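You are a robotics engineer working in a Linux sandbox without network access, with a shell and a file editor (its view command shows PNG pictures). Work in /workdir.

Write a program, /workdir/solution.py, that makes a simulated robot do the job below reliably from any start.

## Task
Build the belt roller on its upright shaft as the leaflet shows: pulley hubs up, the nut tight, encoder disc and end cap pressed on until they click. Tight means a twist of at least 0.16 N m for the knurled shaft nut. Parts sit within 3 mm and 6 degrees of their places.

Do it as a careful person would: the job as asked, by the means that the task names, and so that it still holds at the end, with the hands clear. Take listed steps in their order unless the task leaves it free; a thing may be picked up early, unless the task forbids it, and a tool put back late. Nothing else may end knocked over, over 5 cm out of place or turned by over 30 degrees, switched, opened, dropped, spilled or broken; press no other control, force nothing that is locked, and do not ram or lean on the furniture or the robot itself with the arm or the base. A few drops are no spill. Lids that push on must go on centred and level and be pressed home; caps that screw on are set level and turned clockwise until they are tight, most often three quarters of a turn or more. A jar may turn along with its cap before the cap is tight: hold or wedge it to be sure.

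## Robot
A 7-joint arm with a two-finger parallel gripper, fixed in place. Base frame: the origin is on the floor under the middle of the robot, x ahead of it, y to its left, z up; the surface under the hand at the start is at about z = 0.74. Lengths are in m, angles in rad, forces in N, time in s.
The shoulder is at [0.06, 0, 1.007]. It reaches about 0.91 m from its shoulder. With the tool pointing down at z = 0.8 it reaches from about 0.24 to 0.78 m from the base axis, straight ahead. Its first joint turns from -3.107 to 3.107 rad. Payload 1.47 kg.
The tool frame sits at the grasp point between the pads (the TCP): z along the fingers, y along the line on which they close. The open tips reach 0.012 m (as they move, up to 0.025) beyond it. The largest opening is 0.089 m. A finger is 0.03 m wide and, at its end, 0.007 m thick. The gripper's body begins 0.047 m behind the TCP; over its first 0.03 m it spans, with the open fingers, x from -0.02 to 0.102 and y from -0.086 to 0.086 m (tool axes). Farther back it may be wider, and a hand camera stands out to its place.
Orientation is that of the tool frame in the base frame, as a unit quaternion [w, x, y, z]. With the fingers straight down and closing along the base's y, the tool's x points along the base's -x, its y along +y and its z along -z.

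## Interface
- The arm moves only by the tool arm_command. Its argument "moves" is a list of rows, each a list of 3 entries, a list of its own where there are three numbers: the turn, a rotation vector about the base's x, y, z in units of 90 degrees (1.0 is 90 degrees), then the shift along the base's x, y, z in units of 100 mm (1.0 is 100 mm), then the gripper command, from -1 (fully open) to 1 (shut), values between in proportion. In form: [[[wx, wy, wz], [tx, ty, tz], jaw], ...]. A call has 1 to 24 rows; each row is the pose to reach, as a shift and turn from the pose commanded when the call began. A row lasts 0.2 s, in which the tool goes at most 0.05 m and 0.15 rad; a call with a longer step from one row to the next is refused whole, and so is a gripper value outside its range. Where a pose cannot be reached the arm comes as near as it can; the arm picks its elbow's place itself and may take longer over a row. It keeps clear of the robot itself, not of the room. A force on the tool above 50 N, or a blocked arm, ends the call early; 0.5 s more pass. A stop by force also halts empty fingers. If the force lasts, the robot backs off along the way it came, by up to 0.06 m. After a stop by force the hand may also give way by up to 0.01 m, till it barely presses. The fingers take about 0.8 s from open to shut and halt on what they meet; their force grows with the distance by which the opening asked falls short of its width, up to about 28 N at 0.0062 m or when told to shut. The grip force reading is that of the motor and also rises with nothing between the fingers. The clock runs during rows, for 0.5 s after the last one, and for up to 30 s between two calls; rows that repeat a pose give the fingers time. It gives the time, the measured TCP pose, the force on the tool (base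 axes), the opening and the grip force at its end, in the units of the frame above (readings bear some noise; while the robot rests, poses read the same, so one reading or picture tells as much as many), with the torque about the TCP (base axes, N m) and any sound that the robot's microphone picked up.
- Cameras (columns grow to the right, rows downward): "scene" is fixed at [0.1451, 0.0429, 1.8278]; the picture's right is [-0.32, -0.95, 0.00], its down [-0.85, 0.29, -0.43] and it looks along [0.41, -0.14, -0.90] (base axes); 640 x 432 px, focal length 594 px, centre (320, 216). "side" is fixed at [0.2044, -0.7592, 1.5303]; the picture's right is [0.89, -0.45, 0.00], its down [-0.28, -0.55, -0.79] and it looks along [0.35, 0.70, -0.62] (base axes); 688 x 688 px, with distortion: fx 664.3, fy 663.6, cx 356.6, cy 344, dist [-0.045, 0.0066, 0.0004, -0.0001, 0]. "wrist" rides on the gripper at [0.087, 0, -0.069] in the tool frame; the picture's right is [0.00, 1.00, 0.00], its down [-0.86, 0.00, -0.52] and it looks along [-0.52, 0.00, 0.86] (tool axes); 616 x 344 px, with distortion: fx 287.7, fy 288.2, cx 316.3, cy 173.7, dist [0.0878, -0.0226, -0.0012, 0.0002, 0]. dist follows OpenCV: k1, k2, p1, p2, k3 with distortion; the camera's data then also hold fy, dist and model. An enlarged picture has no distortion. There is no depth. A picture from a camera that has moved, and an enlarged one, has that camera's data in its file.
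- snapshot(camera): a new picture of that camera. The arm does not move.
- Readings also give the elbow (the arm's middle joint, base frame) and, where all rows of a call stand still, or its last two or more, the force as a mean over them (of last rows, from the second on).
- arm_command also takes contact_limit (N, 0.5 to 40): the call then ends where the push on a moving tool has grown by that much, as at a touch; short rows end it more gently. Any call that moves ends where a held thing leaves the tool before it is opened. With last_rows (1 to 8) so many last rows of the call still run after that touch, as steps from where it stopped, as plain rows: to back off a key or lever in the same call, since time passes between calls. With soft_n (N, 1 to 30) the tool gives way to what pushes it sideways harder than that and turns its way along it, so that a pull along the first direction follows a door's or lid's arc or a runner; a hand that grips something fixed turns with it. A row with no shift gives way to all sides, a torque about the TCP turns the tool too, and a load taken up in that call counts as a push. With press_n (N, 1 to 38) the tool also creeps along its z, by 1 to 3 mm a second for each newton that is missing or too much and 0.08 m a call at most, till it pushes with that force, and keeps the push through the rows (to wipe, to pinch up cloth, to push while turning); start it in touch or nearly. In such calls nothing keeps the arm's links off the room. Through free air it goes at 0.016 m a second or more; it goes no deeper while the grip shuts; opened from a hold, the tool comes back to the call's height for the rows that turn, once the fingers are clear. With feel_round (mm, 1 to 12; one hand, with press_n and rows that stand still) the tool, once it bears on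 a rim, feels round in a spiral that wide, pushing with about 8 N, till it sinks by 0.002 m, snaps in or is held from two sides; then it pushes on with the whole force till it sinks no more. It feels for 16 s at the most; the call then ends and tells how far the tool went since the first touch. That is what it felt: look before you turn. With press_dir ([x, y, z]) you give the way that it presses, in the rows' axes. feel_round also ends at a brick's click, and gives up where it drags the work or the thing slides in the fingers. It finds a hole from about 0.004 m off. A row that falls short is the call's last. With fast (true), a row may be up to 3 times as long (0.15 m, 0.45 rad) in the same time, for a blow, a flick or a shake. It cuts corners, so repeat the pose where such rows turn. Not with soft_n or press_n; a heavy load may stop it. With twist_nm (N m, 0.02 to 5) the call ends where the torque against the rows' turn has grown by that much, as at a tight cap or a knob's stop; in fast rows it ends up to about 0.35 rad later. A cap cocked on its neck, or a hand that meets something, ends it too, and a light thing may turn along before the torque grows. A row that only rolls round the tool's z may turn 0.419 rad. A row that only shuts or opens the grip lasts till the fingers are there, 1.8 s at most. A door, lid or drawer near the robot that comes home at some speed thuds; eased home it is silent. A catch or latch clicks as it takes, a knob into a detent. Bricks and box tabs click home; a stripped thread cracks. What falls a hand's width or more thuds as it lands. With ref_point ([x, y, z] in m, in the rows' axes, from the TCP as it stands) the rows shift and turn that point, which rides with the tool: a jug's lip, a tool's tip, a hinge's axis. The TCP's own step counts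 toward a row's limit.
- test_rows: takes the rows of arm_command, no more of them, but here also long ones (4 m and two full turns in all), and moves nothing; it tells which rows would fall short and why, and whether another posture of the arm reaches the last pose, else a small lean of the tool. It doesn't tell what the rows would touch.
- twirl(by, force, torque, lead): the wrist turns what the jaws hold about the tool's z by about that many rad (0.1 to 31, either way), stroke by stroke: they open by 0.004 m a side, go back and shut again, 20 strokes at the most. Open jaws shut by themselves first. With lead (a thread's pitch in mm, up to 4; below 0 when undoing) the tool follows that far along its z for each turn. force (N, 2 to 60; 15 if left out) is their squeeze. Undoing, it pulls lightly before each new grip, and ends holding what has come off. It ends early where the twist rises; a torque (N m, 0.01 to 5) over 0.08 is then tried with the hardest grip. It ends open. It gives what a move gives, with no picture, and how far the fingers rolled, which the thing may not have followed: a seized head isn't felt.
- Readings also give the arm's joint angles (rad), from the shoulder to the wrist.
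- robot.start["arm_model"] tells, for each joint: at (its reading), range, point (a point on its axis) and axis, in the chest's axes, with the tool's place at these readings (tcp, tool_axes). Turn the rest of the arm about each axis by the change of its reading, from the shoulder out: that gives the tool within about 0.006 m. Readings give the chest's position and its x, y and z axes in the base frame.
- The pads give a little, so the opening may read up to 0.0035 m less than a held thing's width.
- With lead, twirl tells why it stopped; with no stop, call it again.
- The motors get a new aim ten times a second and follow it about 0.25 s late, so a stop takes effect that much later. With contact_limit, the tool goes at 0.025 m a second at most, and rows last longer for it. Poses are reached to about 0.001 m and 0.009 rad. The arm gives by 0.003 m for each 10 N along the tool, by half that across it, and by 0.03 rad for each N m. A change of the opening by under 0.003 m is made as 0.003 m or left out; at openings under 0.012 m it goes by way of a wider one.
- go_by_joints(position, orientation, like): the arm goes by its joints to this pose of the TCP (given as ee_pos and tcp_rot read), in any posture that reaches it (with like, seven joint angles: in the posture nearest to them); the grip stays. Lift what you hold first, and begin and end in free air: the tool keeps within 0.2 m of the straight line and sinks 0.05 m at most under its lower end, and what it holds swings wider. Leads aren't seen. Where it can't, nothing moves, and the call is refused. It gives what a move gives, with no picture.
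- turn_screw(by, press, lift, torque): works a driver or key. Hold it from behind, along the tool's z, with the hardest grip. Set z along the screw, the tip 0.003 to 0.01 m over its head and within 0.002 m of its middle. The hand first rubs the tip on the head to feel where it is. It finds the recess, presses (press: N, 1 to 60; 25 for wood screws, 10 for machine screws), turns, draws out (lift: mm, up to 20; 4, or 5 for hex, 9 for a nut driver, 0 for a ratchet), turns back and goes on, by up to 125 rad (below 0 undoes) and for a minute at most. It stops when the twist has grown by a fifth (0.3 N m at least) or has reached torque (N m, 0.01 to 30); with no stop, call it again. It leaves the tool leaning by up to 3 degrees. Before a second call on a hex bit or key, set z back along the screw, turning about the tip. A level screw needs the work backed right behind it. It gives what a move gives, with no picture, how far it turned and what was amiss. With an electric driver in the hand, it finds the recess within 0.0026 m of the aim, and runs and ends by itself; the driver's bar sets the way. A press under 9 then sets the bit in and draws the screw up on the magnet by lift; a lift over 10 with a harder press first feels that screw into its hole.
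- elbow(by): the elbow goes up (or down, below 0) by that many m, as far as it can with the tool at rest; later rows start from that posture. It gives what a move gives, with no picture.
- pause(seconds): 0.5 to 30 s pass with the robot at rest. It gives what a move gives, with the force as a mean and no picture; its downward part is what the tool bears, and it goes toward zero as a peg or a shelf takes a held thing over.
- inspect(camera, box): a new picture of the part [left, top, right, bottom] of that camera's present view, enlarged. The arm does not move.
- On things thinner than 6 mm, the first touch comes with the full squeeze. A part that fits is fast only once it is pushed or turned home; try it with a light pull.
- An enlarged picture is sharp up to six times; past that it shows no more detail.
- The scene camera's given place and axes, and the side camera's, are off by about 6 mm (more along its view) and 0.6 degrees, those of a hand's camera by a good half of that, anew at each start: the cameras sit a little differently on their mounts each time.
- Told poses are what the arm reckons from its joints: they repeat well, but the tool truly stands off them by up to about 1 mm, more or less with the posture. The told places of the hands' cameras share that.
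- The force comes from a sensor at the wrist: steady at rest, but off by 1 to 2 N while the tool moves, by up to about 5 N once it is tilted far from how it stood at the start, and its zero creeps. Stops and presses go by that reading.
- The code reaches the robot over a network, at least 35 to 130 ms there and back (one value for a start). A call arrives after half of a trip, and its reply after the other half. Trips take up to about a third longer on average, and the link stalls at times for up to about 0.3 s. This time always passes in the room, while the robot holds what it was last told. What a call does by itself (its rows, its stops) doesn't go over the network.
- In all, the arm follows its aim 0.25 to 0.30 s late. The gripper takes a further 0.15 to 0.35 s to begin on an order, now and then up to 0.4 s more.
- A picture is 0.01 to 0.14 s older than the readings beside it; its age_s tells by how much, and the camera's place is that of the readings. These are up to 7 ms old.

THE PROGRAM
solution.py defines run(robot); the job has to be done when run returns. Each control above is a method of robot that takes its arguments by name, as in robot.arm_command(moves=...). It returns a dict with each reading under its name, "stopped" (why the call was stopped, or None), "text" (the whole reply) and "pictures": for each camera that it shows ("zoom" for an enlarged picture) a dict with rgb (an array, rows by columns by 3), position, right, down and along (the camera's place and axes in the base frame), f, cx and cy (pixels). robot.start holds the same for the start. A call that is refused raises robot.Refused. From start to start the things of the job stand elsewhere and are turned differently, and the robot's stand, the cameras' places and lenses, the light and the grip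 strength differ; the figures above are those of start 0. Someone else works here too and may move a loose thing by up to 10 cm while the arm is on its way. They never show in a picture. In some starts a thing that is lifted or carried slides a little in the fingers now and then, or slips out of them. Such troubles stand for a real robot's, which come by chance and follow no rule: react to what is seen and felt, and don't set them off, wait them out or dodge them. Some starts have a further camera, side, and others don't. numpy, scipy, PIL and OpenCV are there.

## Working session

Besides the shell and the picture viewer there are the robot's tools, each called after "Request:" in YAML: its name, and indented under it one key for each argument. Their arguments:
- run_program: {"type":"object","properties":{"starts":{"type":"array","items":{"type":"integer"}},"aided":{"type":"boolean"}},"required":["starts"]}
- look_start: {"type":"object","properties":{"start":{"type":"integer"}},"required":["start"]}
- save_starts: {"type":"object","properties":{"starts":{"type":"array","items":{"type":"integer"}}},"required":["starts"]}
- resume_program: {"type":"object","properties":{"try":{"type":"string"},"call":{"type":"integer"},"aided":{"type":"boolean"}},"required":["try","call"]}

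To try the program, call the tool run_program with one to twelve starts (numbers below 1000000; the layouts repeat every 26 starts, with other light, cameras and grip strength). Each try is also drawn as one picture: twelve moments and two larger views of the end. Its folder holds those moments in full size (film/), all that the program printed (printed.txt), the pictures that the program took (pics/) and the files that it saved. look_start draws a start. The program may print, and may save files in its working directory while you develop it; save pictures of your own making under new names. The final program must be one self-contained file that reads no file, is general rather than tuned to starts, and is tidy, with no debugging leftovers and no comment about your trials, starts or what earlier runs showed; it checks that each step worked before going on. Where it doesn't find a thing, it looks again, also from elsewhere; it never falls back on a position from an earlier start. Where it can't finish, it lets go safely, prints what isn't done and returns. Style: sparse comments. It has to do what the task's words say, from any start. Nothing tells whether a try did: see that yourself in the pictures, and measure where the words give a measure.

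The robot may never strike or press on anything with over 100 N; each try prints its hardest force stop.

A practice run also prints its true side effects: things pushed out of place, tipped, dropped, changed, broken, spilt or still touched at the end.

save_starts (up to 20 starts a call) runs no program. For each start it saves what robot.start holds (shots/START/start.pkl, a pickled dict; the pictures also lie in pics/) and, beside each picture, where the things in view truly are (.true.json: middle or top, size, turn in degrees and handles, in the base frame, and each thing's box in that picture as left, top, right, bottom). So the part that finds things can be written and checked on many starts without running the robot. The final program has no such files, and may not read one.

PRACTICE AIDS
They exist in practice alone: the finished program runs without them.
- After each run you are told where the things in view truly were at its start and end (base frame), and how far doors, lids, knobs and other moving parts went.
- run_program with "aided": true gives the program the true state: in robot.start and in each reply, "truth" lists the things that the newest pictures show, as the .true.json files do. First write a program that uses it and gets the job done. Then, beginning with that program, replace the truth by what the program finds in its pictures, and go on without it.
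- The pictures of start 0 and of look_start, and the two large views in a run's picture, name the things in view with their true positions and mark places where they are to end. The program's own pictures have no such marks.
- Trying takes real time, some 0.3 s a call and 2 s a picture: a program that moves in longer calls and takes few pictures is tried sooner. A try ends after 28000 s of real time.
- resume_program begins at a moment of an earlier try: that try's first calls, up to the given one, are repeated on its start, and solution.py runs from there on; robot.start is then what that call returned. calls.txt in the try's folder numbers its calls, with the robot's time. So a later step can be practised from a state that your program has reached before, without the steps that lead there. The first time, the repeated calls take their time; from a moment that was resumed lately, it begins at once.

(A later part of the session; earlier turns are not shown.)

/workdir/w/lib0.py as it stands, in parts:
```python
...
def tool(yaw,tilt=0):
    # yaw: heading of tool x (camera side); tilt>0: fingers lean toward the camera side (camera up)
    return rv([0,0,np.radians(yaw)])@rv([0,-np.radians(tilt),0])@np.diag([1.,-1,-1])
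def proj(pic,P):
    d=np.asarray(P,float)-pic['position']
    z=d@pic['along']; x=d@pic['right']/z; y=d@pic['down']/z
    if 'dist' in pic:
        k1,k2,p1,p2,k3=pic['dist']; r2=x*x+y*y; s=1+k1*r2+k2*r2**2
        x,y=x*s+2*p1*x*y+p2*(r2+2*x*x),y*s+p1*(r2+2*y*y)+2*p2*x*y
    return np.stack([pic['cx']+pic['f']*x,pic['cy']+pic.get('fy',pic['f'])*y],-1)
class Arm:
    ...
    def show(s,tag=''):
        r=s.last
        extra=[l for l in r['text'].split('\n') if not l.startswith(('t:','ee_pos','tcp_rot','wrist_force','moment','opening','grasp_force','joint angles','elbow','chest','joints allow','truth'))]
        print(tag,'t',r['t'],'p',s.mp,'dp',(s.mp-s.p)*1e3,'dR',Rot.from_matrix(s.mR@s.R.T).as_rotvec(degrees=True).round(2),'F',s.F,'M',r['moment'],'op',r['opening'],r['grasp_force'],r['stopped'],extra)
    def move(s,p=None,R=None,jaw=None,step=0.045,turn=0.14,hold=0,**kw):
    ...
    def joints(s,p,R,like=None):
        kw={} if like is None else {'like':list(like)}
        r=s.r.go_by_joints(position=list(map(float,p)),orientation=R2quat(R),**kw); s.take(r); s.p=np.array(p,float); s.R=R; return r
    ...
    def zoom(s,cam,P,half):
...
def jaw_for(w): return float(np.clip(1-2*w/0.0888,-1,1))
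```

View /workdir/w/m0.png

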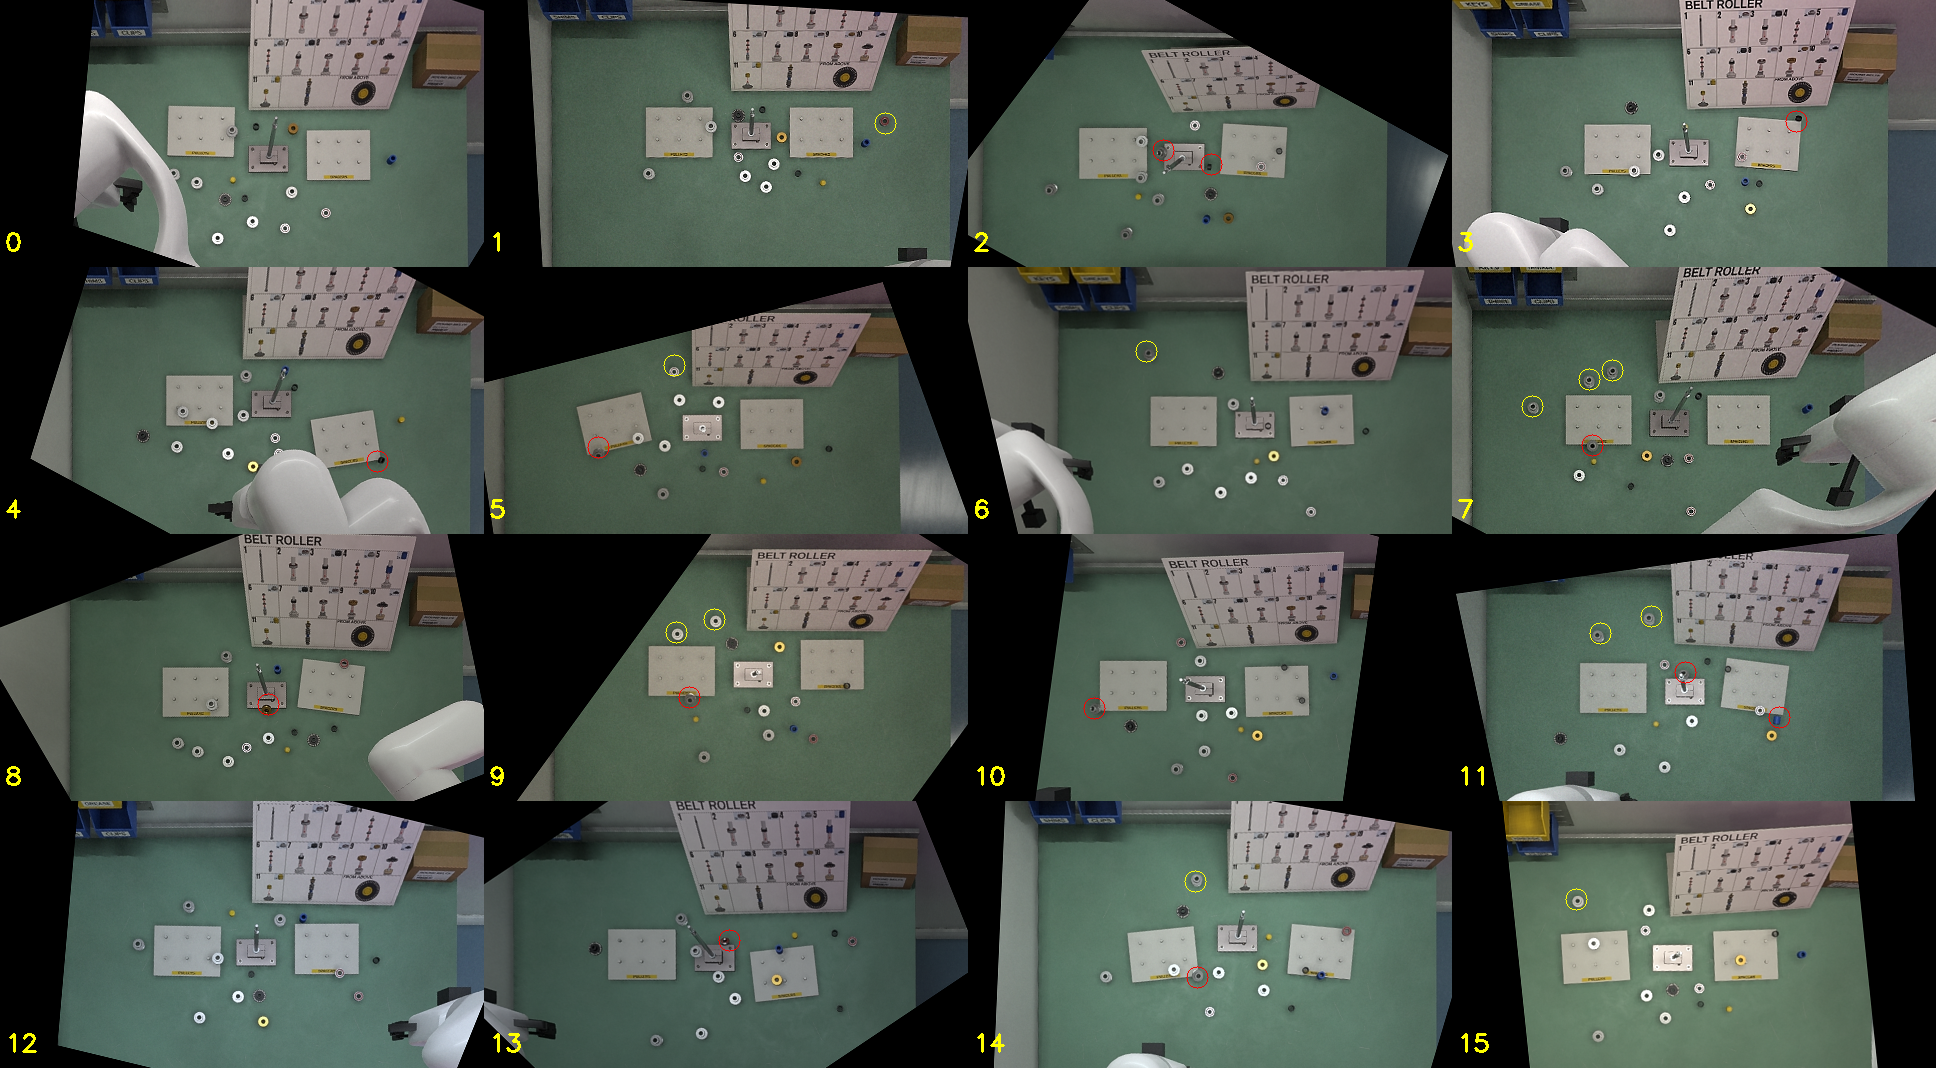

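View /workdir/w/m1.png

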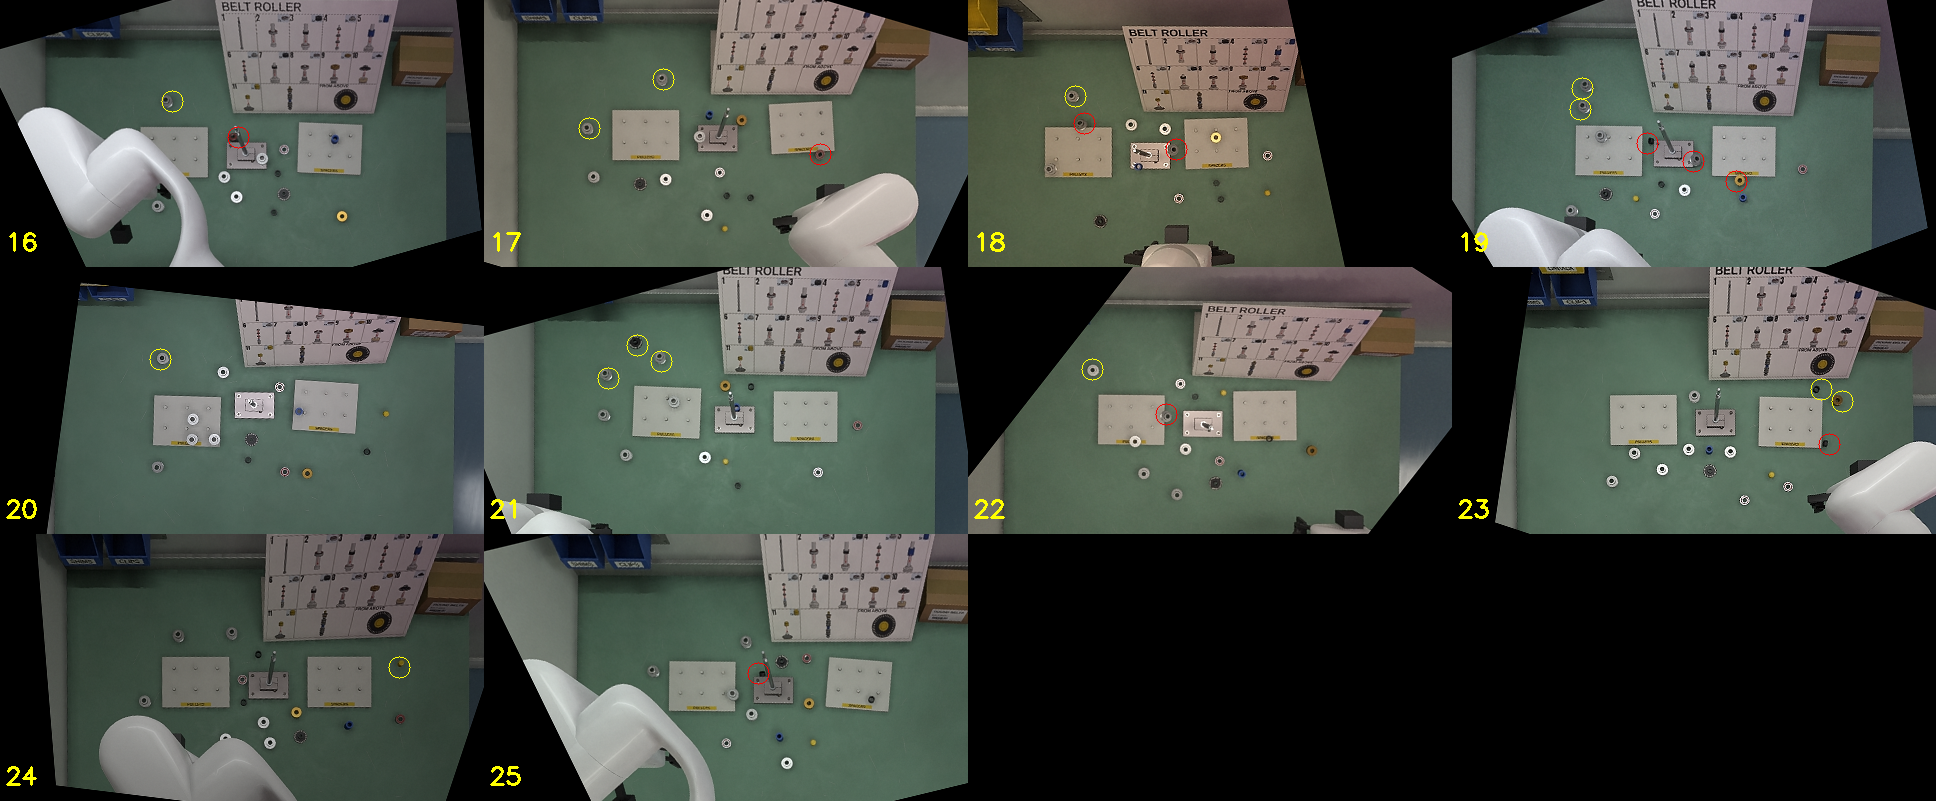

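```bash
cd /workdir; cat > w/e4.py <<'E'
def run(robot):
    a=Arm(robot)
    c=a.cams['side']
    a.joints([0.45,-0.05,1.0],tool(0)); a.show()
    C=c['position']+c['along']*0.72
    z=c['down']/np.linalg.norm(c['down']); al=c['along']-z*(z@c['along']); al/=np.linalg.norm(al)
    for y,ws in ((al,(0.03,)),(np.cross(al,z),(0.0888,0.05,0.03,0.016)),(-np.cross(al,z),(0.03,))):
        R=np.stack([np.cross(y,z),y,z],1)
        try: a.joints(C+z*0.06,R)
        except robot.Refused as e: print(e); continue
        for w in ws:
            a.move(jaw=jaw_for(w)); a.show(); print(a.last['joint angles'])
            a.zoom('side',C,0.11); a.log[-1]['q']=a.last['joint angles']
        a.zoom('side',C-z*0.12,0.25); a.log[-1]['q']=a.last['joint angles']
    pickle.dump(a.log,open('log.pkl','wb'))
E
cat w/lib0.py w/e4.py > solution.py
```

```text
(no output)
```

Request:
run_program:
  starts: [0]

```text
start 0: the program ran to its end; ended at 25 s after 19 calls; force stops 0; side effects: none; picture: runs/007_start0/film.png
truly, at the start (base frame, m): ball bearing middle [0.472, -0.226, 0.744], turned -63.0 degrees; short spacer middle [0.518, 0.016, 0.745], turned 128.0 degrees; belt pulley middle [0.59, 0.228, 0.748], turned 149.0 degrees; belt pulley middle [0.446, -0.007, 0.748], turned -28.0 degrees; belt pulley middle [0.714, 0.053, 0.756], turned 46.0 degrees; long spacer middle [0.628, -0.422, 0.751], turned 159.0 degrees; belt pulley middle [0.564, 0.159, 0.748], turned -158.0 degrees; belt pulley middle [0.534, -0.124, 0.748], turned 177.0 degrees; belt pulley middle [0.397, 0.097, 0.748], turned -39.0 degrees; short spacer middle [0.733, -0.019, 0.745], turned 19.0 degrees; ball bearing middle [0.426, -0.104, 0.744], turned -44.0 degrees; knurled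 shaft nut middle [0.723, -0.129, 0.746], turned 4.0 degrees; encoder disc middle [0.515, 0.075, 0.746], turned -103.0 degrees; shaft end cap middle [0.571, 0.051, 0.747], turned -111.0 degrees
truly, at the end (base frame, m): ball bearing middle [0.472, -0.226, 0.744], turned -63.0 degrees; short spacer middle [0.518, 0.016, 0.745], turned 128.0 degrees; belt pulley middle [0.59, 0.228, 0.748], turned 149.0 degrees; belt pulley middle [0.446, -0.007, 0.748], turned -28.0 degrees; belt pulley middle [0.714, 0.053, 0.756], turned 46.0 degrees; long spacer middle [0.628, -0.422, 0.751], turned 159.0 degrees; belt pulley middle [0.564, 0.159, 0.748], turned -158.0 degrees; belt pulley middle [0.534, -0.124, 0.748], turned 177.0 degrees; belt pulley middle [0.397, 0.097, 0.748], turned -39.0 degrees; short spacer middle [0.733, -0.019, 0.745], turned 19.0 degrees; ball bearing middle [0.426, -0.104, 0.744], turned -44.0 degrees; knurled shaft nut middle [0.723, -0.129, 0.746], turned 4.0 degrees; encoder disc middle [0.515, 0.075, 0.746], turned -103.0 degrees; shaft end cap middle [0.571, 0.051, 0.747], turned -111.0 degrees; spacer board middle [0.645, -0.265, 0.747], turned -90.0 degrees
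 t 3.2 p [ 0.4502 -0.0501  1.0003] dp [ 0.2 -0.1  0.3] dR [0.   0.   0.11] F [ 0.1 -0.3  0. ] M [0.05, 0.0, 0.01] op 0.0888 0.1 None []
 t 9.1 p [ 0.441  -0.2848  1.0388] dp [ 0.1755  0.267  -0.3114] dR [0.05 0.04 0.06] F [ 0.5 -1.  -0.1] M [0.14, 0.06, -0.08] op 0.03 0.1 None ['mean force: [0.53, -0.95, -0.03]']
[-2.251, -1.279, 1.229, 1.95, 0.656, 1.337, 2.464]
 t 13.4 p [ 0.4409 -0.2855  1.0387] dp [ 0.0755 -0.433  -0.4114] dR [ 0.04  0.23 -0.13] F [ 0.4 -1.2  0.1] M [0.17, 0.04, -0.08] op 0.0888 0.1 None ['mean force: [0.44, -1.12, 0.1]']
[-0.958, 0.002, 0.616, 1.941, -0.677, 1.358, 1.895]
 t 15.3 p [ 0.4409 -0.2855  1.0387] dp [ 0.0755 -0.433  -0.4114] dR [ 0.04  0.23 -0.13] F [ 0.6 -0.9  0.2] M [0.14, 0.06, -0.08] op 0.0496 0.1 None ['mean force: [0.47, -1.14, 0.12]']
[-0.958, 0.002, 0.616, 1.941, -0.677, 1.358, 1.895]
 t 16.9 p [ 0.4409 -0.2855  1.0387] dp [ 0.0755 -0.433  -0.4114] dR [ 0.04  0.23 -0.13] F [ 0.5 -1.3  0.2] M [0.19, 0.05, -0.09] op 0.0296 0.0 None ['mean force: [0.49, -1.15, 0.12]']
[-0.958, 0.002, 0.616, 1.941, -0.677, 1.358, 1.895]
 t 18.3 p [ 0.4409 -0.2855  1.0387] dp [ 0.0755 -0.433  -0.4114] dR [ 0.04  0.23 -0.13] F [ 0.4 -1.1  0.2] M [0.16, 0.03, -0.07] op 0.0156 0.2 None ['mean force: [0.48, -1.18, 0.11]']
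[-0.958, 0.002, 0.616, 1.941, -0.677, 1.358, 1.895]
 t 24.3 p [ 0.4409 -0.2852  1.0391] dp [ 0.0755 -0.133  -0.0114] dR [-0.18 -0.03 -0.01] F [ 0.7 -1.5  0.1] M [0.2, 0.07, -0.11] op 0.0296 0.0 None ['mean force: [0.62, -1.3, 0.06]']
[-0.871, -0.005, 0.529, 1.948, -0.677, 1.349, -1.244]
```

```bash
cd /workdir; cat > w/t3.py <<'E'
import sys; sys.path.insert(0,'w')
from lib0 import *
L=pickle.load(open('runs/007_start0/log.pkl','rb'))
def rect(pic,ax,lo,hi,z0,z1,res,grid):
    p,R=pic['tcp']
    A,Z=np.meshgrid(np.arange(lo,hi,res),np.arange(z0,z1,res))
    P=p+A[...,None]*R[:,ax]+Z[...,None]*R[:,2]
    uv=proj(pic,P).astype(np.float32)
    im=cv2.remap(pic['rgb'],uv[...,0],uv[...,1],cv2.INTER_CUBIC)
    im=(255*(im/255.)**0.55).astype(np.uint8)
    o=im.copy()
    for a in np.arange(np.ceil(lo/grid)*grid,hi,grid):
        u=int(round((a-lo)/res)); cv2.line(o,(u,0),(u,9999),(255,0,0) if abs(a)<1e-6 else (255,255,0),1); cv2.putText(im,str(int(round(a*1e3))),(u+1,10),0,0.35,(0,0,255),1)
    for a in np.arange(np.ceil(z0/grid)*grid,z1,grid):
        u=int(round((a-z0)/res)); cv2.line(o,(0,u),(9999,u),(255,0,0) if abs(a)<1e-6 else (255,255,0),1); cv2.putText(im,str(int(round(a*1e3))),(0,u-1),0,0.35,(0,0,255),1)
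    return cv2.addWeighted(im,0.75,o,0.25,0)
ims=[rect(L[0],0,-0.08,0.13,-0.17,0.04,0.0003,0.02),rect(L[2],1,-0.105,0.105,-0.17,0.04,0.0003,0.02),rect(L[3],1,-0.105,0.105,-0.17,0.04,0.0003,0.02),rect(L[7],1,-0.105,0.105,-0.17,0.04,0.0003,0.02)]
ims=[i[:700,:700] for i in ims]
cv2.imwrite('w/a.png',np.vstack([np.hstack(ims[:2]),np.hstack(ims[2:])])[...,::-1])
ims=[rect(L[1],0,-0.25,0.25,-0.42,0.05,0.0007,0.05),rect(L[6],1,-0.25,0.25,-0.42,0.05,0.0007,0.05)]
cv2.imwrite('w/b.png',np.hstack(ims)[...,::-1])
E
python3 w/t3.py
```

```text
(no output)
```

View /workdir/w/a.png

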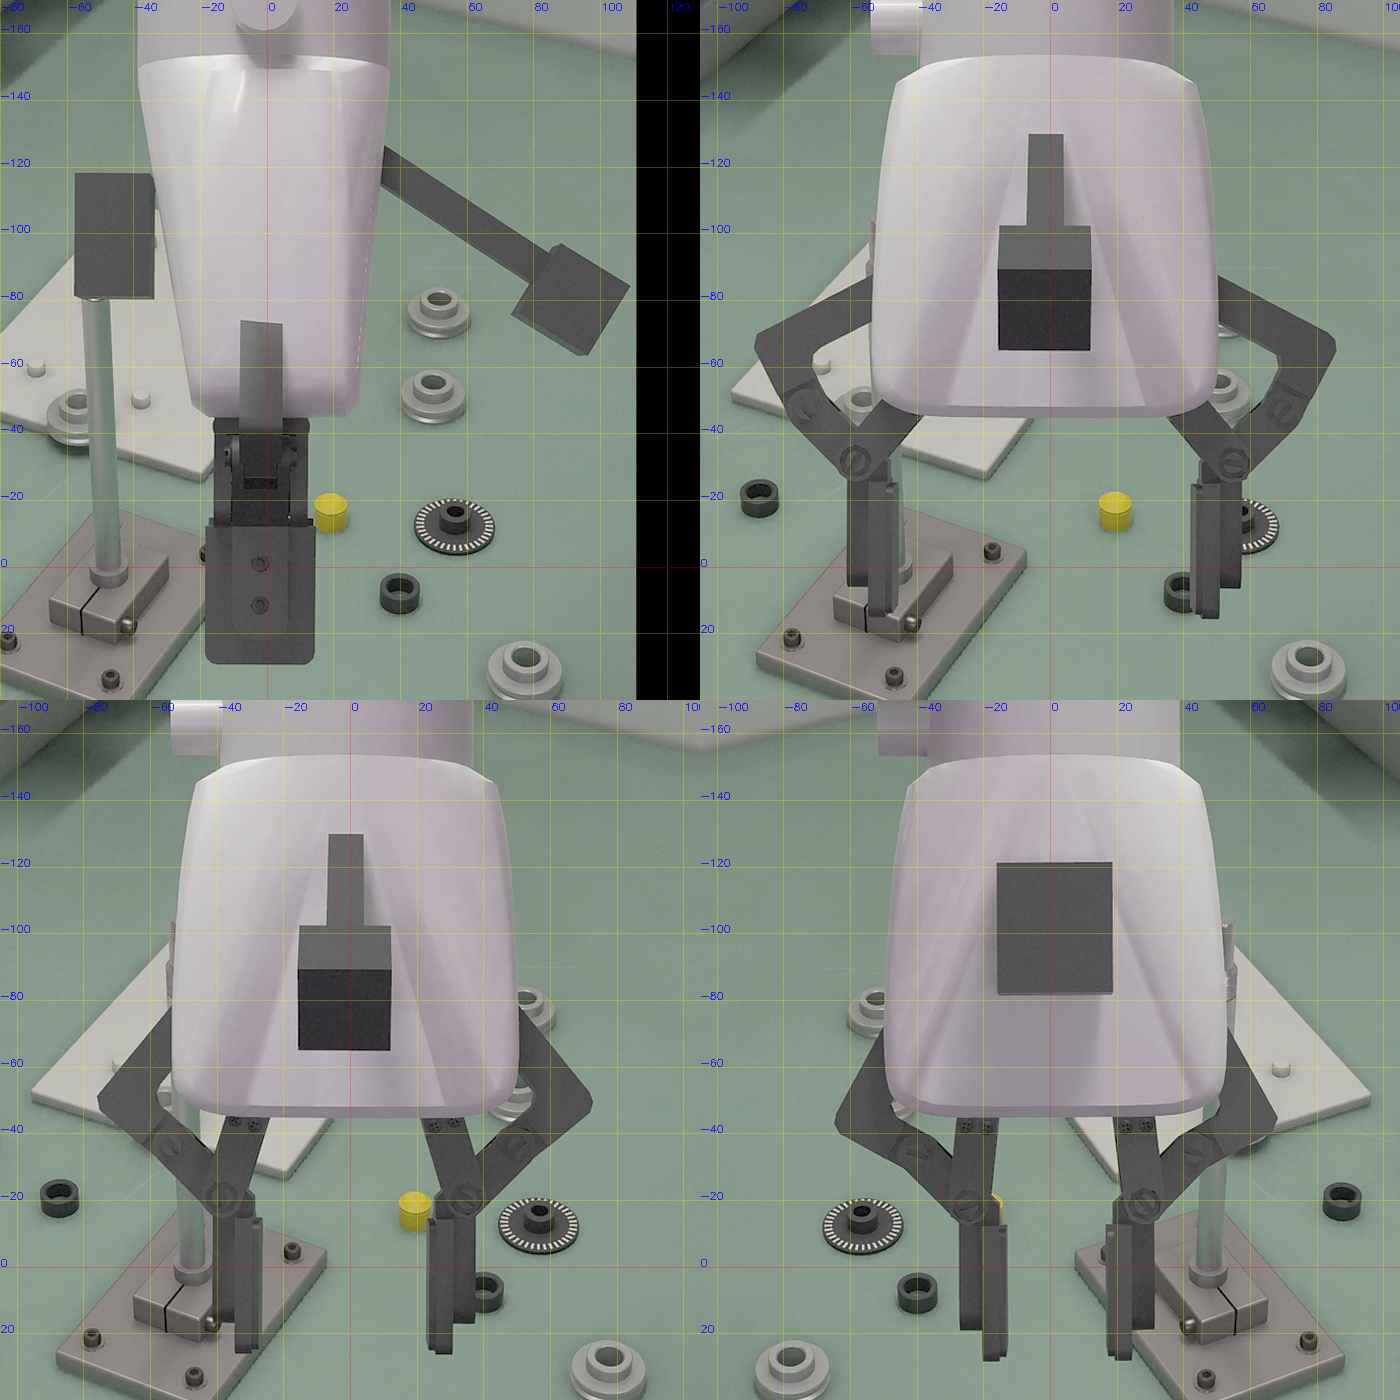

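View /workdir/w/b.png

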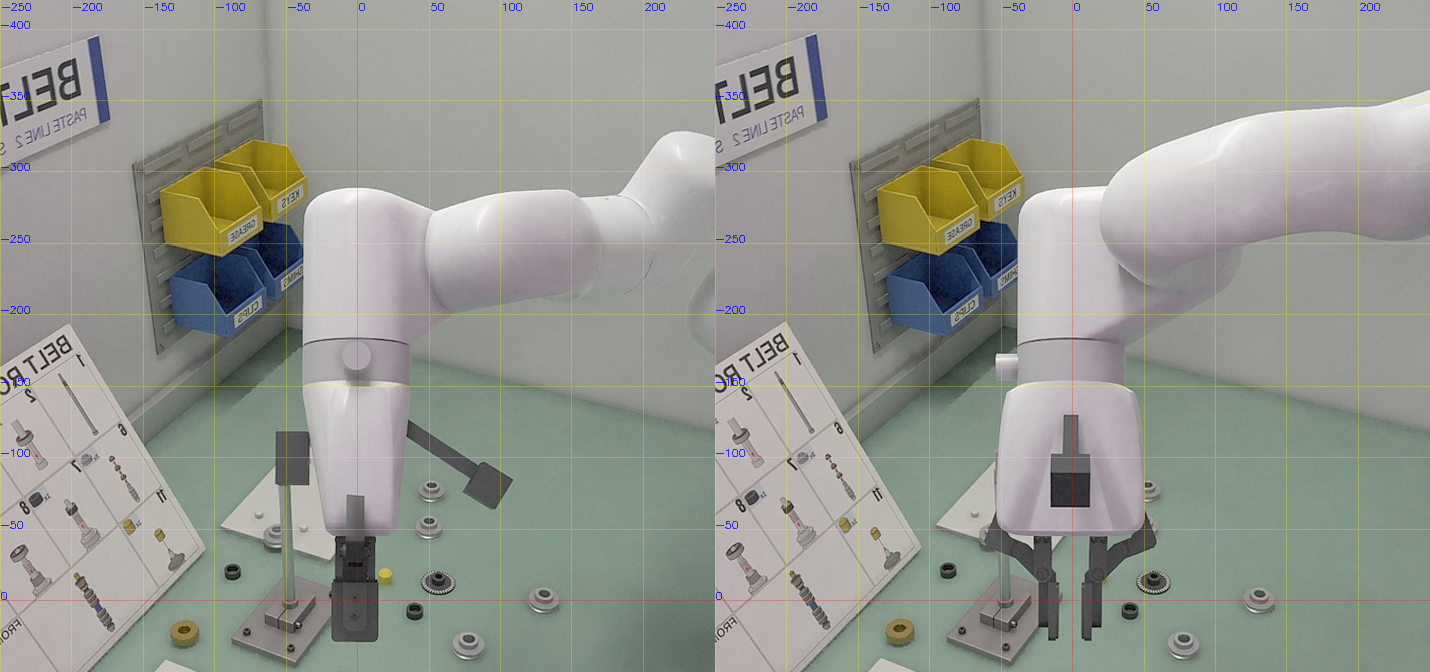

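```bash
mkdir -p /workdir/src; cd /workdir; cat > src/a_base.py <<'E'
"""Builds the belt roller on its upright shaft, finding everything with the wrist camera."""
import itertools
from dataclasses import dataclass

import cv2
import numpy as np
from scipy import ndimage
from scipy.optimize import least_squares
from scipy.spatial.transform import Rotation

MM = 0.001
UP = np.array([0.0, 0.0, 1.0])
FULL_OPENING = 0.0888


class Trouble(Exception):
    """A step did not work out; it may be tried again."""


def turn(vector):
    return Rotation.from_rotvec(vector).as_matrix()


def turn_between(start, end):
    return Rotation.from_matrix(end @ start.T).as_rotvec()


def unit(v):
    return v / np.linalg.norm(v, axis=-1, keepdims=True)


def heading(angle):
    return np.array([np.cos(angle), np.sin(angle), 0.0])


def degrees_between(a, b):
    return np.degrees(np.arccos(np.clip(a @ b, -1, 1)))


def frame_on(axis):
    """The rotation that takes z to the axis by the shortest way."""
    hinge = np.cross(UP, axis)
    size = np.linalg.norm(hinge)
    return turn((hinge / size if size > 1e-9 else heading(0)) * np.arctan2(size, axis[2]))


def tool_axes(yaw, lean=0.0):
    """Fingers down, the camera towards yaw; a lean above 0 swings the fingers that way too."""
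    return turn(UP * yaw) @ turn([0, -lean, 0]) @ np.diag([1.0, -1.0, -1.0])


def tip_reach(opening):
    """How far the finger tips stand beyond the TCP."""
    return np.interp(opening, [0, 0.016, 0.028, 0.04, 0.055, 0.07, FULL_OPENING],
                     [0.0248, 0.0254, 0.0253, 0.0242, 0.0222, 0.0188, 0.0123])


class Kinematics:
    def __init__(self, start):
        model = start["arm_model"]
        chest, axes = np.array(start["chest position"]), np.array(start["chest axes"])
        self.rest = np.array(model["at"])
        self.low, self.high = np.array(model["range"]).T
        self.points = chest + np.array(model["point"]) @ axes
        self.axes = unit(np.array(model["axis"]) @ axes)
        self.tcp = chest + np.array(model["tcp"]) @ axes
        self.tool = Rotation.from_matrix((np.array(model["tool_axes"]) @ axes).T).as_matrix()
        self.shoulder = self.points[0]

    def forward(self, q):
        rot, shift, points, axes = np.eye(3), np.zeros(3), [], []
        for point, axis, step in zip(self.points, self.axes, turn(self.axes * (q - self.rest)[:, None])):
            points.append(rot @ point + shift)
            axes.append(rot @ axis)
            rot = rot @ step
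            shift = points[-1] - rot @ point
        return rot @ self.tcp + shift, rot @ self.tool, np.array(points), np.array(axes)

    def azimuth(self, p):
        return np.arctan2(p[1] - self.shoulder[1], p[0] - self.shoulder[0])

    def solve(self, p, rot, seed=None):
        """Joint angles with the elbow up and a little bent, or None."""
        if np.linalg.norm(p - 0.247 * rot[:, 2] - self.shoulder) > 0.725:
            return None
        if seed is None:
            az = self.azimuth(p - 0.247 * rot[:, 2])
            roll = np.angle(np.exp(1j * (az - np.pi / 2 - np.arctan2(rot[1, 1], rot[0, 1]))))
            seed = [az, 0.3, 0, 1.7, 0, 1.3, roll]
        q = np.array(seed, float)
        free = [0, 1, 3, 4, 5, 6]
        for _ in range(40):
            tcp, tool, points, axes = self.forward(q)
            error = np.r_[p - tcp, 0.3 * turn_between(tool, rot)]
            if np.linalg.norm(error) < 3e-4:
                inside = np.all((q > self.low + 0.1) & (q < self.high - 0.1))
                return q if inside and q[3] < 2.6 and q[5] > 0.15 else None
            jac = np.vstack([np.cross(axes, tcp - points).T, 0.3 * axes.T])[:, free]
            step = jac.T @ np.linalg.solve(jac @ jac.T + 2e-5 * np.eye(6), error)
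            q[free] += step * min(1, 0.5 / np.abs(step).max())
            q[3] = min(q[3], 2.68)
        return None
E
cat > w/t4.py <<'E'
exec(open('src/a_base.py').read())
import pickle,time
np.set_printoptions(precision=3,suppress=True,linewidth=160)
d=pickle.load(open('shots/0/start.pkl','rb'))
K=Kinematics(d)
print(K.forward(np.array([-0.862, -0.353, 0.649, 2.224, 0.225, 1.213, -0.325]))[:2])
print(K.forward(np.array([-2.251, -1.279, 1.229, 1.95, 0.656, 1.337, 2.464]))[:2])
print(K.forward(np.zeros(7)))
t=time.time()
for z in (0.77,1.03):
  for lean in (0,15,31,45,55,65):
    best=None
    for r in np.arange(0.55,1.0,0.004):
        q=K.solve(np.array([r,0,z]),tool_axes(0,np.radians(lean)))
        if q is not None: best=(round(r-0.06,3),q)
    print(z,lean,best,K.solve(np.array([0.45,0,z]),tool_axes(0,np.radians(lean))))
print(time.time()-t)
for yaw in range(-180,181,30): print(yaw,K.solve(np.array([0.6,0,0.77]),tool_axes(np.radians(yaw),np.radians(36))),K.solve(np.array([0.6,0,0.77]),tool_axes(np.radians(yaw),np.radians(-30))))
E
python3 w/t4.py
```

```text
(array([ 0.45, -0.05,  1.  ]), array([[ 1.   ,  0.001, -0.001],
       [ 0.001, -1.   ,  0.   ],
       [-0.001, -0.   , -1.   ]]))
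(array([ 0.44 , -0.285,  1.038]), array([[-0.895,  0.351, -0.274],
       [ 0.446,  0.706, -0.55 ],
       [ 0.001, -0.615, -0.789]]))
(array([-0.041,  0.   ,  1.889]), array([[-1., -0., -0.],
       [ 0., -1., -0.],
       [-0., -0.,  1.]]), array([[ 0.06 , -0.   ,  1.007],
       [ 0.06 , -0.   ,  1.007],
       [ 0.06 , -0.   ,  1.3  ],
       [ 0.112,  0.   ,  1.3  ],
       [ 0.035,  0.   ,  1.643],
       [ 0.035,  0.   ,  1.643],
       [-0.041,  0.   ,  1.74 ]]), array([[ 0.,  0.,  1.],
       [ 0.,  1.,  0.],
       [ 0.,  0.,  1.],
       [ 0.,  1., -0.],
       [ 0.,  0.,  1.],
       [ 0.,  1., -0.],
       [-0., -0.,  1.]]))
0.77 0 (np.float64(0.722), array([ 0.   ,  1.278,  0.   ,  0.585, -0.   ,  1.278, -0.   ])) [ 0.     0.14   0.     2.543  0.     0.458 -0.   ]
0.77 15 (np.float64(0.786), array([ 0.   ,  1.406,  0.   ,  0.428,  0.   ,  1.045, -0.   ])) None
0.77 31 (np.float64(0.838), array([ 0.   ,  1.47 ,  0.   ,  0.442,  0.   ,  0.688, -0.   ])) None
0.77 45 (np.float64(0.866), array([ 0.   ,  1.525,  0.   ,  0.49 ,  0.   ,  0.341, -0.   ])) None
0.77 55 None None
0.77 65 None None
1.03 0 (np.float64(0.666), array([ 0.   ,  0.931,  0.   ,  0.461, -0.   ,  1.749, -0.   ])) [ 0.    -0.299  0.     2.166 -0.     1.275 -0.   ]
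1.03 15 (np.float64(0.738), array([ 0.   ,  0.941,  0.   ,  0.529, -0.   ,  1.41 , -0.   ])) [ 0.    -0.506  0.     2.414  0.     0.973 -0.   ]
1.03 31 (np.float64(0.81), array([ 0.   ,  1.026,  0.   ,  0.512,  0.   ,  1.062, -0.   ])) None
1.03 45 (np.float64(0.858), array([ 0.   ,  1.066,  0.   ,  0.59 ,  0.   ,  0.7  , -0.   ])) None
1.03 55 (np.float64(0.886), array([ 0.   ,  1.189,  0.   ,  0.486,  0.   ,  0.507, -0.   ])) None
1.03 65 (np.float64(0.902), array([ 0.   ,  1.278,  0.   ,  0.446,  0.   ,  0.283, -0.   ])) None
1.1391608715057373
-180 None None
-150 [ 0.11   0.988  0.     1.133 -0.239  1.607  2.791] [0.024 0.435 0.    2.185 1.362 0.248 1.345]
-120 [ 0.189  0.812  0.     1.47  -0.475  1.332  2.51 ] [-0.112  0.478  0.     2.082  0.977  0.585  1.147]
-90 [ 0.212  0.631  0.     1.814 -0.752  0.999  2.3  ] [-0.173  0.595  0.     1.851  0.671  0.915  0.921]
-60 [ 0.149  0.49   0.     2.081 -1.133  0.649  2.158] [-0.158  0.743  0.     1.568  0.428  1.212  0.659]
-30 [ 0.001  0.435  0.     2.18  -1.684  0.301  2.127] [-0.092  0.875  0.     1.313  0.213  1.439  0.351]
0 None [ 0.     0.933  0.     1.202 -0.     1.53  -0.   ]
30 [-0.001  0.435  0.     2.18   1.684  0.301 -2.127] [ 0.092  0.875  0.     1.313 -0.213  1.44  -0.351]
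60 [-0.149  0.49   0.     2.081  1.133  0.649 -2.158] [ 0.158  0.743  0.     1.568 -0.428  1.212 -0.66 ]
90 [-0.212  0.631  0.     1.814  0.752  0.999 -2.3  ] [ 0.173  0.595  0.     1.851 -0.671  0.915 -0.921]
120 [-0.189  0.812  0.     1.47   0.475  1.332 -2.51 ] [ 0.113  0.478  0.     2.081 -0.977  0.585 -1.147]
150 [-0.109  0.988  0.     1.133  0.239  1.607 -2.791] [-0.024  0.435  0.     2.185 -1.361  0.248 -1.345]
180 None None
```

```bash
cd /workdir; python3 - <<'E'
s=open('src/a_base.py').read()
i=s.index("    def solve(")
s=s[:i]+'''    def solve(self, p, rot, seed=None):
        """Joint angles with the elbow up and a little bent, or None."""
        if np.linalg.norm(p - 0.247 * rot[:, 2] - self.shoulder) > 0.725:
            return None
        if seed is None:
            az = self.azimuth(p - 0.247 * rot[:, 2])
            roll = np.angle(np.exp(1j * (az - np.pi / 2 - np.arctan2(rot[1, 1], rot[0, 1]))))
            seed = [az, 0.3, 0, 1.7, 0, 1.3, roll]
        q = np.array(seed, float)
        for n in range(50):
            tcp, tool, points, axes = self.forward(q)
            error = np.r_[p - tcp, 0.3 * turn_between(tool, rot)]
            if n > 7 and np.linalg.norm(error) < 3e-4:
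                return q if np.all((q > self.low + 0.12) & (q < self.high - 0.12)) else None
            jac = np.vstack([np.cross(axes, tcp - points).T, 0.3 * axes.T])
            ease = -q * [0, 0, 0.6, 0, 0.3, 0, 0] * (n < 8)
            step = ease + jac.T @ np.linalg.solve(jac @ jac.T + 2e-5 * np.eye(6), error - jac @ ease)
            q += step * min(1, 0.5 / np.abs(step).max())
            q[3] = max(q[3], 0.52)
        return None
'''
open('src/a_base.py','w').write(s)
E
cat > w/t4.py <<'E'
exec(open('src/a_base.py').read())
import pickle,time
np.set_printoptions(precision=2,suppress=True,linewidth=160)
d=pickle.load(open('shots/0/start.pkl','rb'))
K=Kinematics(d)
def sv(q):
    if q is None: return None
    tcp,tool,points,axes=K.forward(q)
    return round(np.linalg.svd(np.vstack([np.cross(axes, tcp - points).T, 0.3 * axes.T]))[1][-1],3)
t=time.time()
for z in (0.77,1.03):
  for lean in (0,15,31,45,55,65):
    best=None
    for r in np.arange(0.65,1.0,0.004):
        q=K.solve(np.array([r,0,z]),tool_axes(0,np.radians(lean)))
        if q is not None: best=(round(r-0.06,3),q)
    print(z,lean,best,K.solve(np.array([0.45,0,z]),tool_axes(0,np.radians(lean))))
print(time.time()-t)
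for yaw in range(0,181,15):
  o=[]
  for z in (0.77,0.9,1.03):
    q=K.solve(np.array([0.65,0,z]),tool_axes(np.radians(yaw),np.radians(36))); o+=[q,sv(q)]
  print(yaw,*o)
E
python3 w/t4.py
```

```text
0.77 0 (np.float64(0.722), array([ 0.  ,  1.28, -0.  ,  0.58, -0.  ,  1.28, -0.  ])) [ 0.    0.14  0.    2.54  0.    0.46 -0.  ]
0.77 15 (np.float64(0.782), array([ 0.  ,  1.3 ,  0.  ,  0.62,  0.  ,  0.96, -0.  ])) [-0.    0.09  0.    2.76  0.    0.03 -0.  ]
0.77 31 (np.float64(0.834), array([ 0.  ,  1.38,  0.  ,  0.62,  0.  ,  0.61, -0.  ])) [ 0.    0.21 -0.    2.91 -0.   -0.52  0.  ]
0.77 45 (np.float64(0.862), array([ 0.  ,  1.45,  0.  ,  0.64,  0.  ,  0.27, -0.  ])) [ 0.    0.49 -0.    2.94 -0.   -1.07  0.  ]
0.77 55 (np.float64(0.87), array([ 0.  ,  1.51,  0.  ,  0.65,  0.  ,  0.03, -0.  ])) [ 0.    0.74 -0.    2.89 -0.   -1.45  0.  ]
0.77 65 (np.float64(0.87), array([-0.  ,  1.62,  0.  ,  0.57, -0.  , -0.18, -0.  ])) None
1.03 0 (np.float64(0.662), array([ 0.  ,  0.85, -0.  ,  0.61, -0.  ,  1.68, -0.  ])) [ 0.   -0.3   0.    2.17 -0.    1.28 -0.  ]
1.03 15 (np.float64(0.738), array([ 0.  ,  0.94, -0.  ,  0.52,  0.  ,  1.41, -0.  ])) [ 0.   -0.51 -0.    2.41  0.    0.97 -0.  ]
1.03 31 (np.float64(0.806), array([ 0.  ,  0.95,  0.  ,  0.64,  0.  ,  1.  , -0.  ])) [ 0.   -0.7  -0.    2.67  0.    0.63 -0.  ]
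1.03 45 (np.float64(0.858), array([ 0.  ,  1.07,  0.  ,  0.59,  0.  ,  0.7 , -0.  ])) [ 0.   -0.81 -0.    2.88  0.    0.29 -0.  ]
1.03 55 (np.float64(0.882), array([ 0.  ,  1.11,  0.  ,  0.63,  0.  ,  0.44, -0.  ])) [ 0.   -0.83 -0.    3.01  0.   -0.   -0.  ]
1.03 65 (np.float64(0.898), array([ 0.  ,  1.18,  0.  ,  0.62,  0.  ,  0.2 , -0.  ])) None
1.2436800003051758
0 [-0.    0.57  0.    2.25 -0.   -0.31 -0.  ] 0.068 [-0.    0.22  0.    2.27  0.    0.02 -0.  ] 0.035 [ 0.   -0.    0.    2.13  0.    0.39 -0.  ] 0.071
15 [-0.48  0.62  0.45  2.24  0.01 -0.25 -0.46] 0.076 [-0.21  0.23  0.25  2.21  0.7   0.13 -0.92] 0.043 [-0.03  0.01  0.01  2.09  0.39  0.46 -0.58] 0.079
30 [-0.71  0.69  0.74  2.16  0.54 -0.07 -1.29] 0.073 [-0.21  0.24  0.18  2.13  0.89  0.36 -1.34] 0.067 [-0.11  0.05  0.03  2.01  0.6   0.63 -1.01] 0.099
45 [-0.52  0.61  0.49  2.02  0.92  0.28 -1.81] 0.069 [-0.26  0.28  0.16  2.03  0.86  0.59 -1.57] 0.093 [-0.19  0.11  0.05  1.89  0.67  0.85 -1.31] 0.113
60 [-0.44  0.63  0.34  1.92  0.82  0.55 -1.93] 0.095 [-0.31  0.36  0.16  1.9   0.77  0.81 -1.74] 0.11 [-0.27  0.21  0.08  1.74  0.67  1.07 -1.53] 0.111
75 [-0.41  0.69  0.27  1.77  0.68  0.78 -2.03] 0.106 [-0.33  0.45  0.16  1.74  0.67  1.02 -1.88] 0.11 [-0.31  0.33  0.1   1.55  0.62  1.29 -1.71] 0.101
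90 [-0.37  0.78  0.22  1.59  0.56  1.   -2.13] 0.101 [-0.33  0.57  0.15  1.54  0.57  1.23 -2.02] 0.099 [-0.32  0.48  0.12  1.32  0.56  1.51 -1.87] 0.085
105 [-0.32  0.88  0.17  1.38  0.45  1.22 -2.25] 0.087 [-0.3   0.7   0.14  1.31  0.47  1.45 -2.15] 0.083 [-0.3   0.66  0.13  1.01  0.49  1.75 -2.  ] 0.06
120 [-0.26  1.01  0.14  1.14  0.36  1.43 -2.39] 0.068 [-0.26  0.85  0.12  1.03  0.38  1.67 -2.3 ] 0.061 None None
135 [-0.2   1.16  0.11  0.83  0.27  1.66 -2.53] 0.042 [-0.2   1.09  0.11  0.59  0.29  1.95 -2.43] 0.02 None None
150 None None None None None None
165 None None None None None None
180 None None None None None None
```

```bash
cd /workdir; cat > src/b_arm.py <<'E'


class Arm:
    def __init__(self, robot):
        self.robot = robot
        self.model = Kinematics(robot.start)
        self.width = FULL_OPENING
        self.read(robot.start)

    def read(self, reply):
        self.reply = reply
        w, x, y, z = reply["tcp_rot"]
        self.p = np.array(reply["ee_pos"])
        self.rot = Rotation.from_quat([x, y, z, w]).as_matrix()
        self.q = np.array(reply["joint angles"])
        self.opening = reply["opening"]
        self.force = np.array(reply.get("mean force", reply["wrist_force"]))
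        return reply

    def rows(self, shift, spin=(0, 0, 0), step=0.04, dwell=0, **options):
        """Shift and turn the tool from where it is. Tells why it was stopped, if it was."""
        shift, spin = np.array(shift, float), np.array(spin, float)
        count = int(np.ceil(max(np.linalg.norm(shift) / step, np.linalg.norm(spin) / 0.12, 1)))
        shares = np.minimum(np.arange(1, count + dwell + 1) / count, 1)
        jaw = float(np.clip(1 - 2 * self.width / FULL_OPENING, -1, 1))
        done = 0.0
        for first in range(0, len(shares), 24):
            chunk = shares[first:first + 24] - done
            moves = [[(spin * s * 2 / np.pi).tolist(), (shift * s * 10).tolist(), jaw] for s in chunk]
            if self.read(self.robot.arm_command(moves=moves, **options))["stopped"]:
                break
            done += chunk[-1]
        return self.reply["stopped"]

    def move(self, p, rot=None, **options):
        return self.rows(p - self.p, (0, 0, 0) if rot is None else turn_between(self.rot, rot), **options)

    def jaws(self, width):
        self.width = width
        return self.rows((0, 0, 0))

    def swing(self, q):
        p, rot = self.model.forward(q)[:2]
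        x, y, z, w = Rotation.from_matrix(rot).as_quat().tolist()
        return self.read(self.robot.go_by_joints(position=p.tolist(), orientation=[w, x, y, z],
                                                 like=q.tolist()))["stopped"]
E
cat > w/e5.py <<'E'
import pickle,time
def run(robot):
    arm=Arm(robot); log=[]
    arm.jaws(0.06)
    pic=robot.start['pictures']['wrist']
    for i,x in enumerate((0.36,0.57,0.76)):
        for y in (-0.42,-0.14,0.14,0.42)[::1 if i%2==0 else -1]:
            p=np.array([x,y,1.04]); az=arm.model.azimuth(p)
            rot=tool_axes(0,np.radians(20 if i==0 else 40))
            p=p-[0.08 if i==0 else 0.0,0,0]*np.array(1)
            q=arm.model.solve(p,rot)
            if q is None: print('none',p); continue
            t=time.time(); s=arm.swing(q)
            r=robot.inspect(camera='wrist',box=[111,0,521,229]); pic=r['pictures']['zoom']
            if np.abs(arm.q-q).max()>0.03 or s: print(s,(arm.q-q).round(2),(arm.p-p).round(4))
            log.append(pic)
    pickle.dump(log,open('log.pkl','wb'))
    print(list(arm.reply))
E
cat src/a_base.py src/b_arm.py w/e5.py > solution.py
```

```text
(no output)
```

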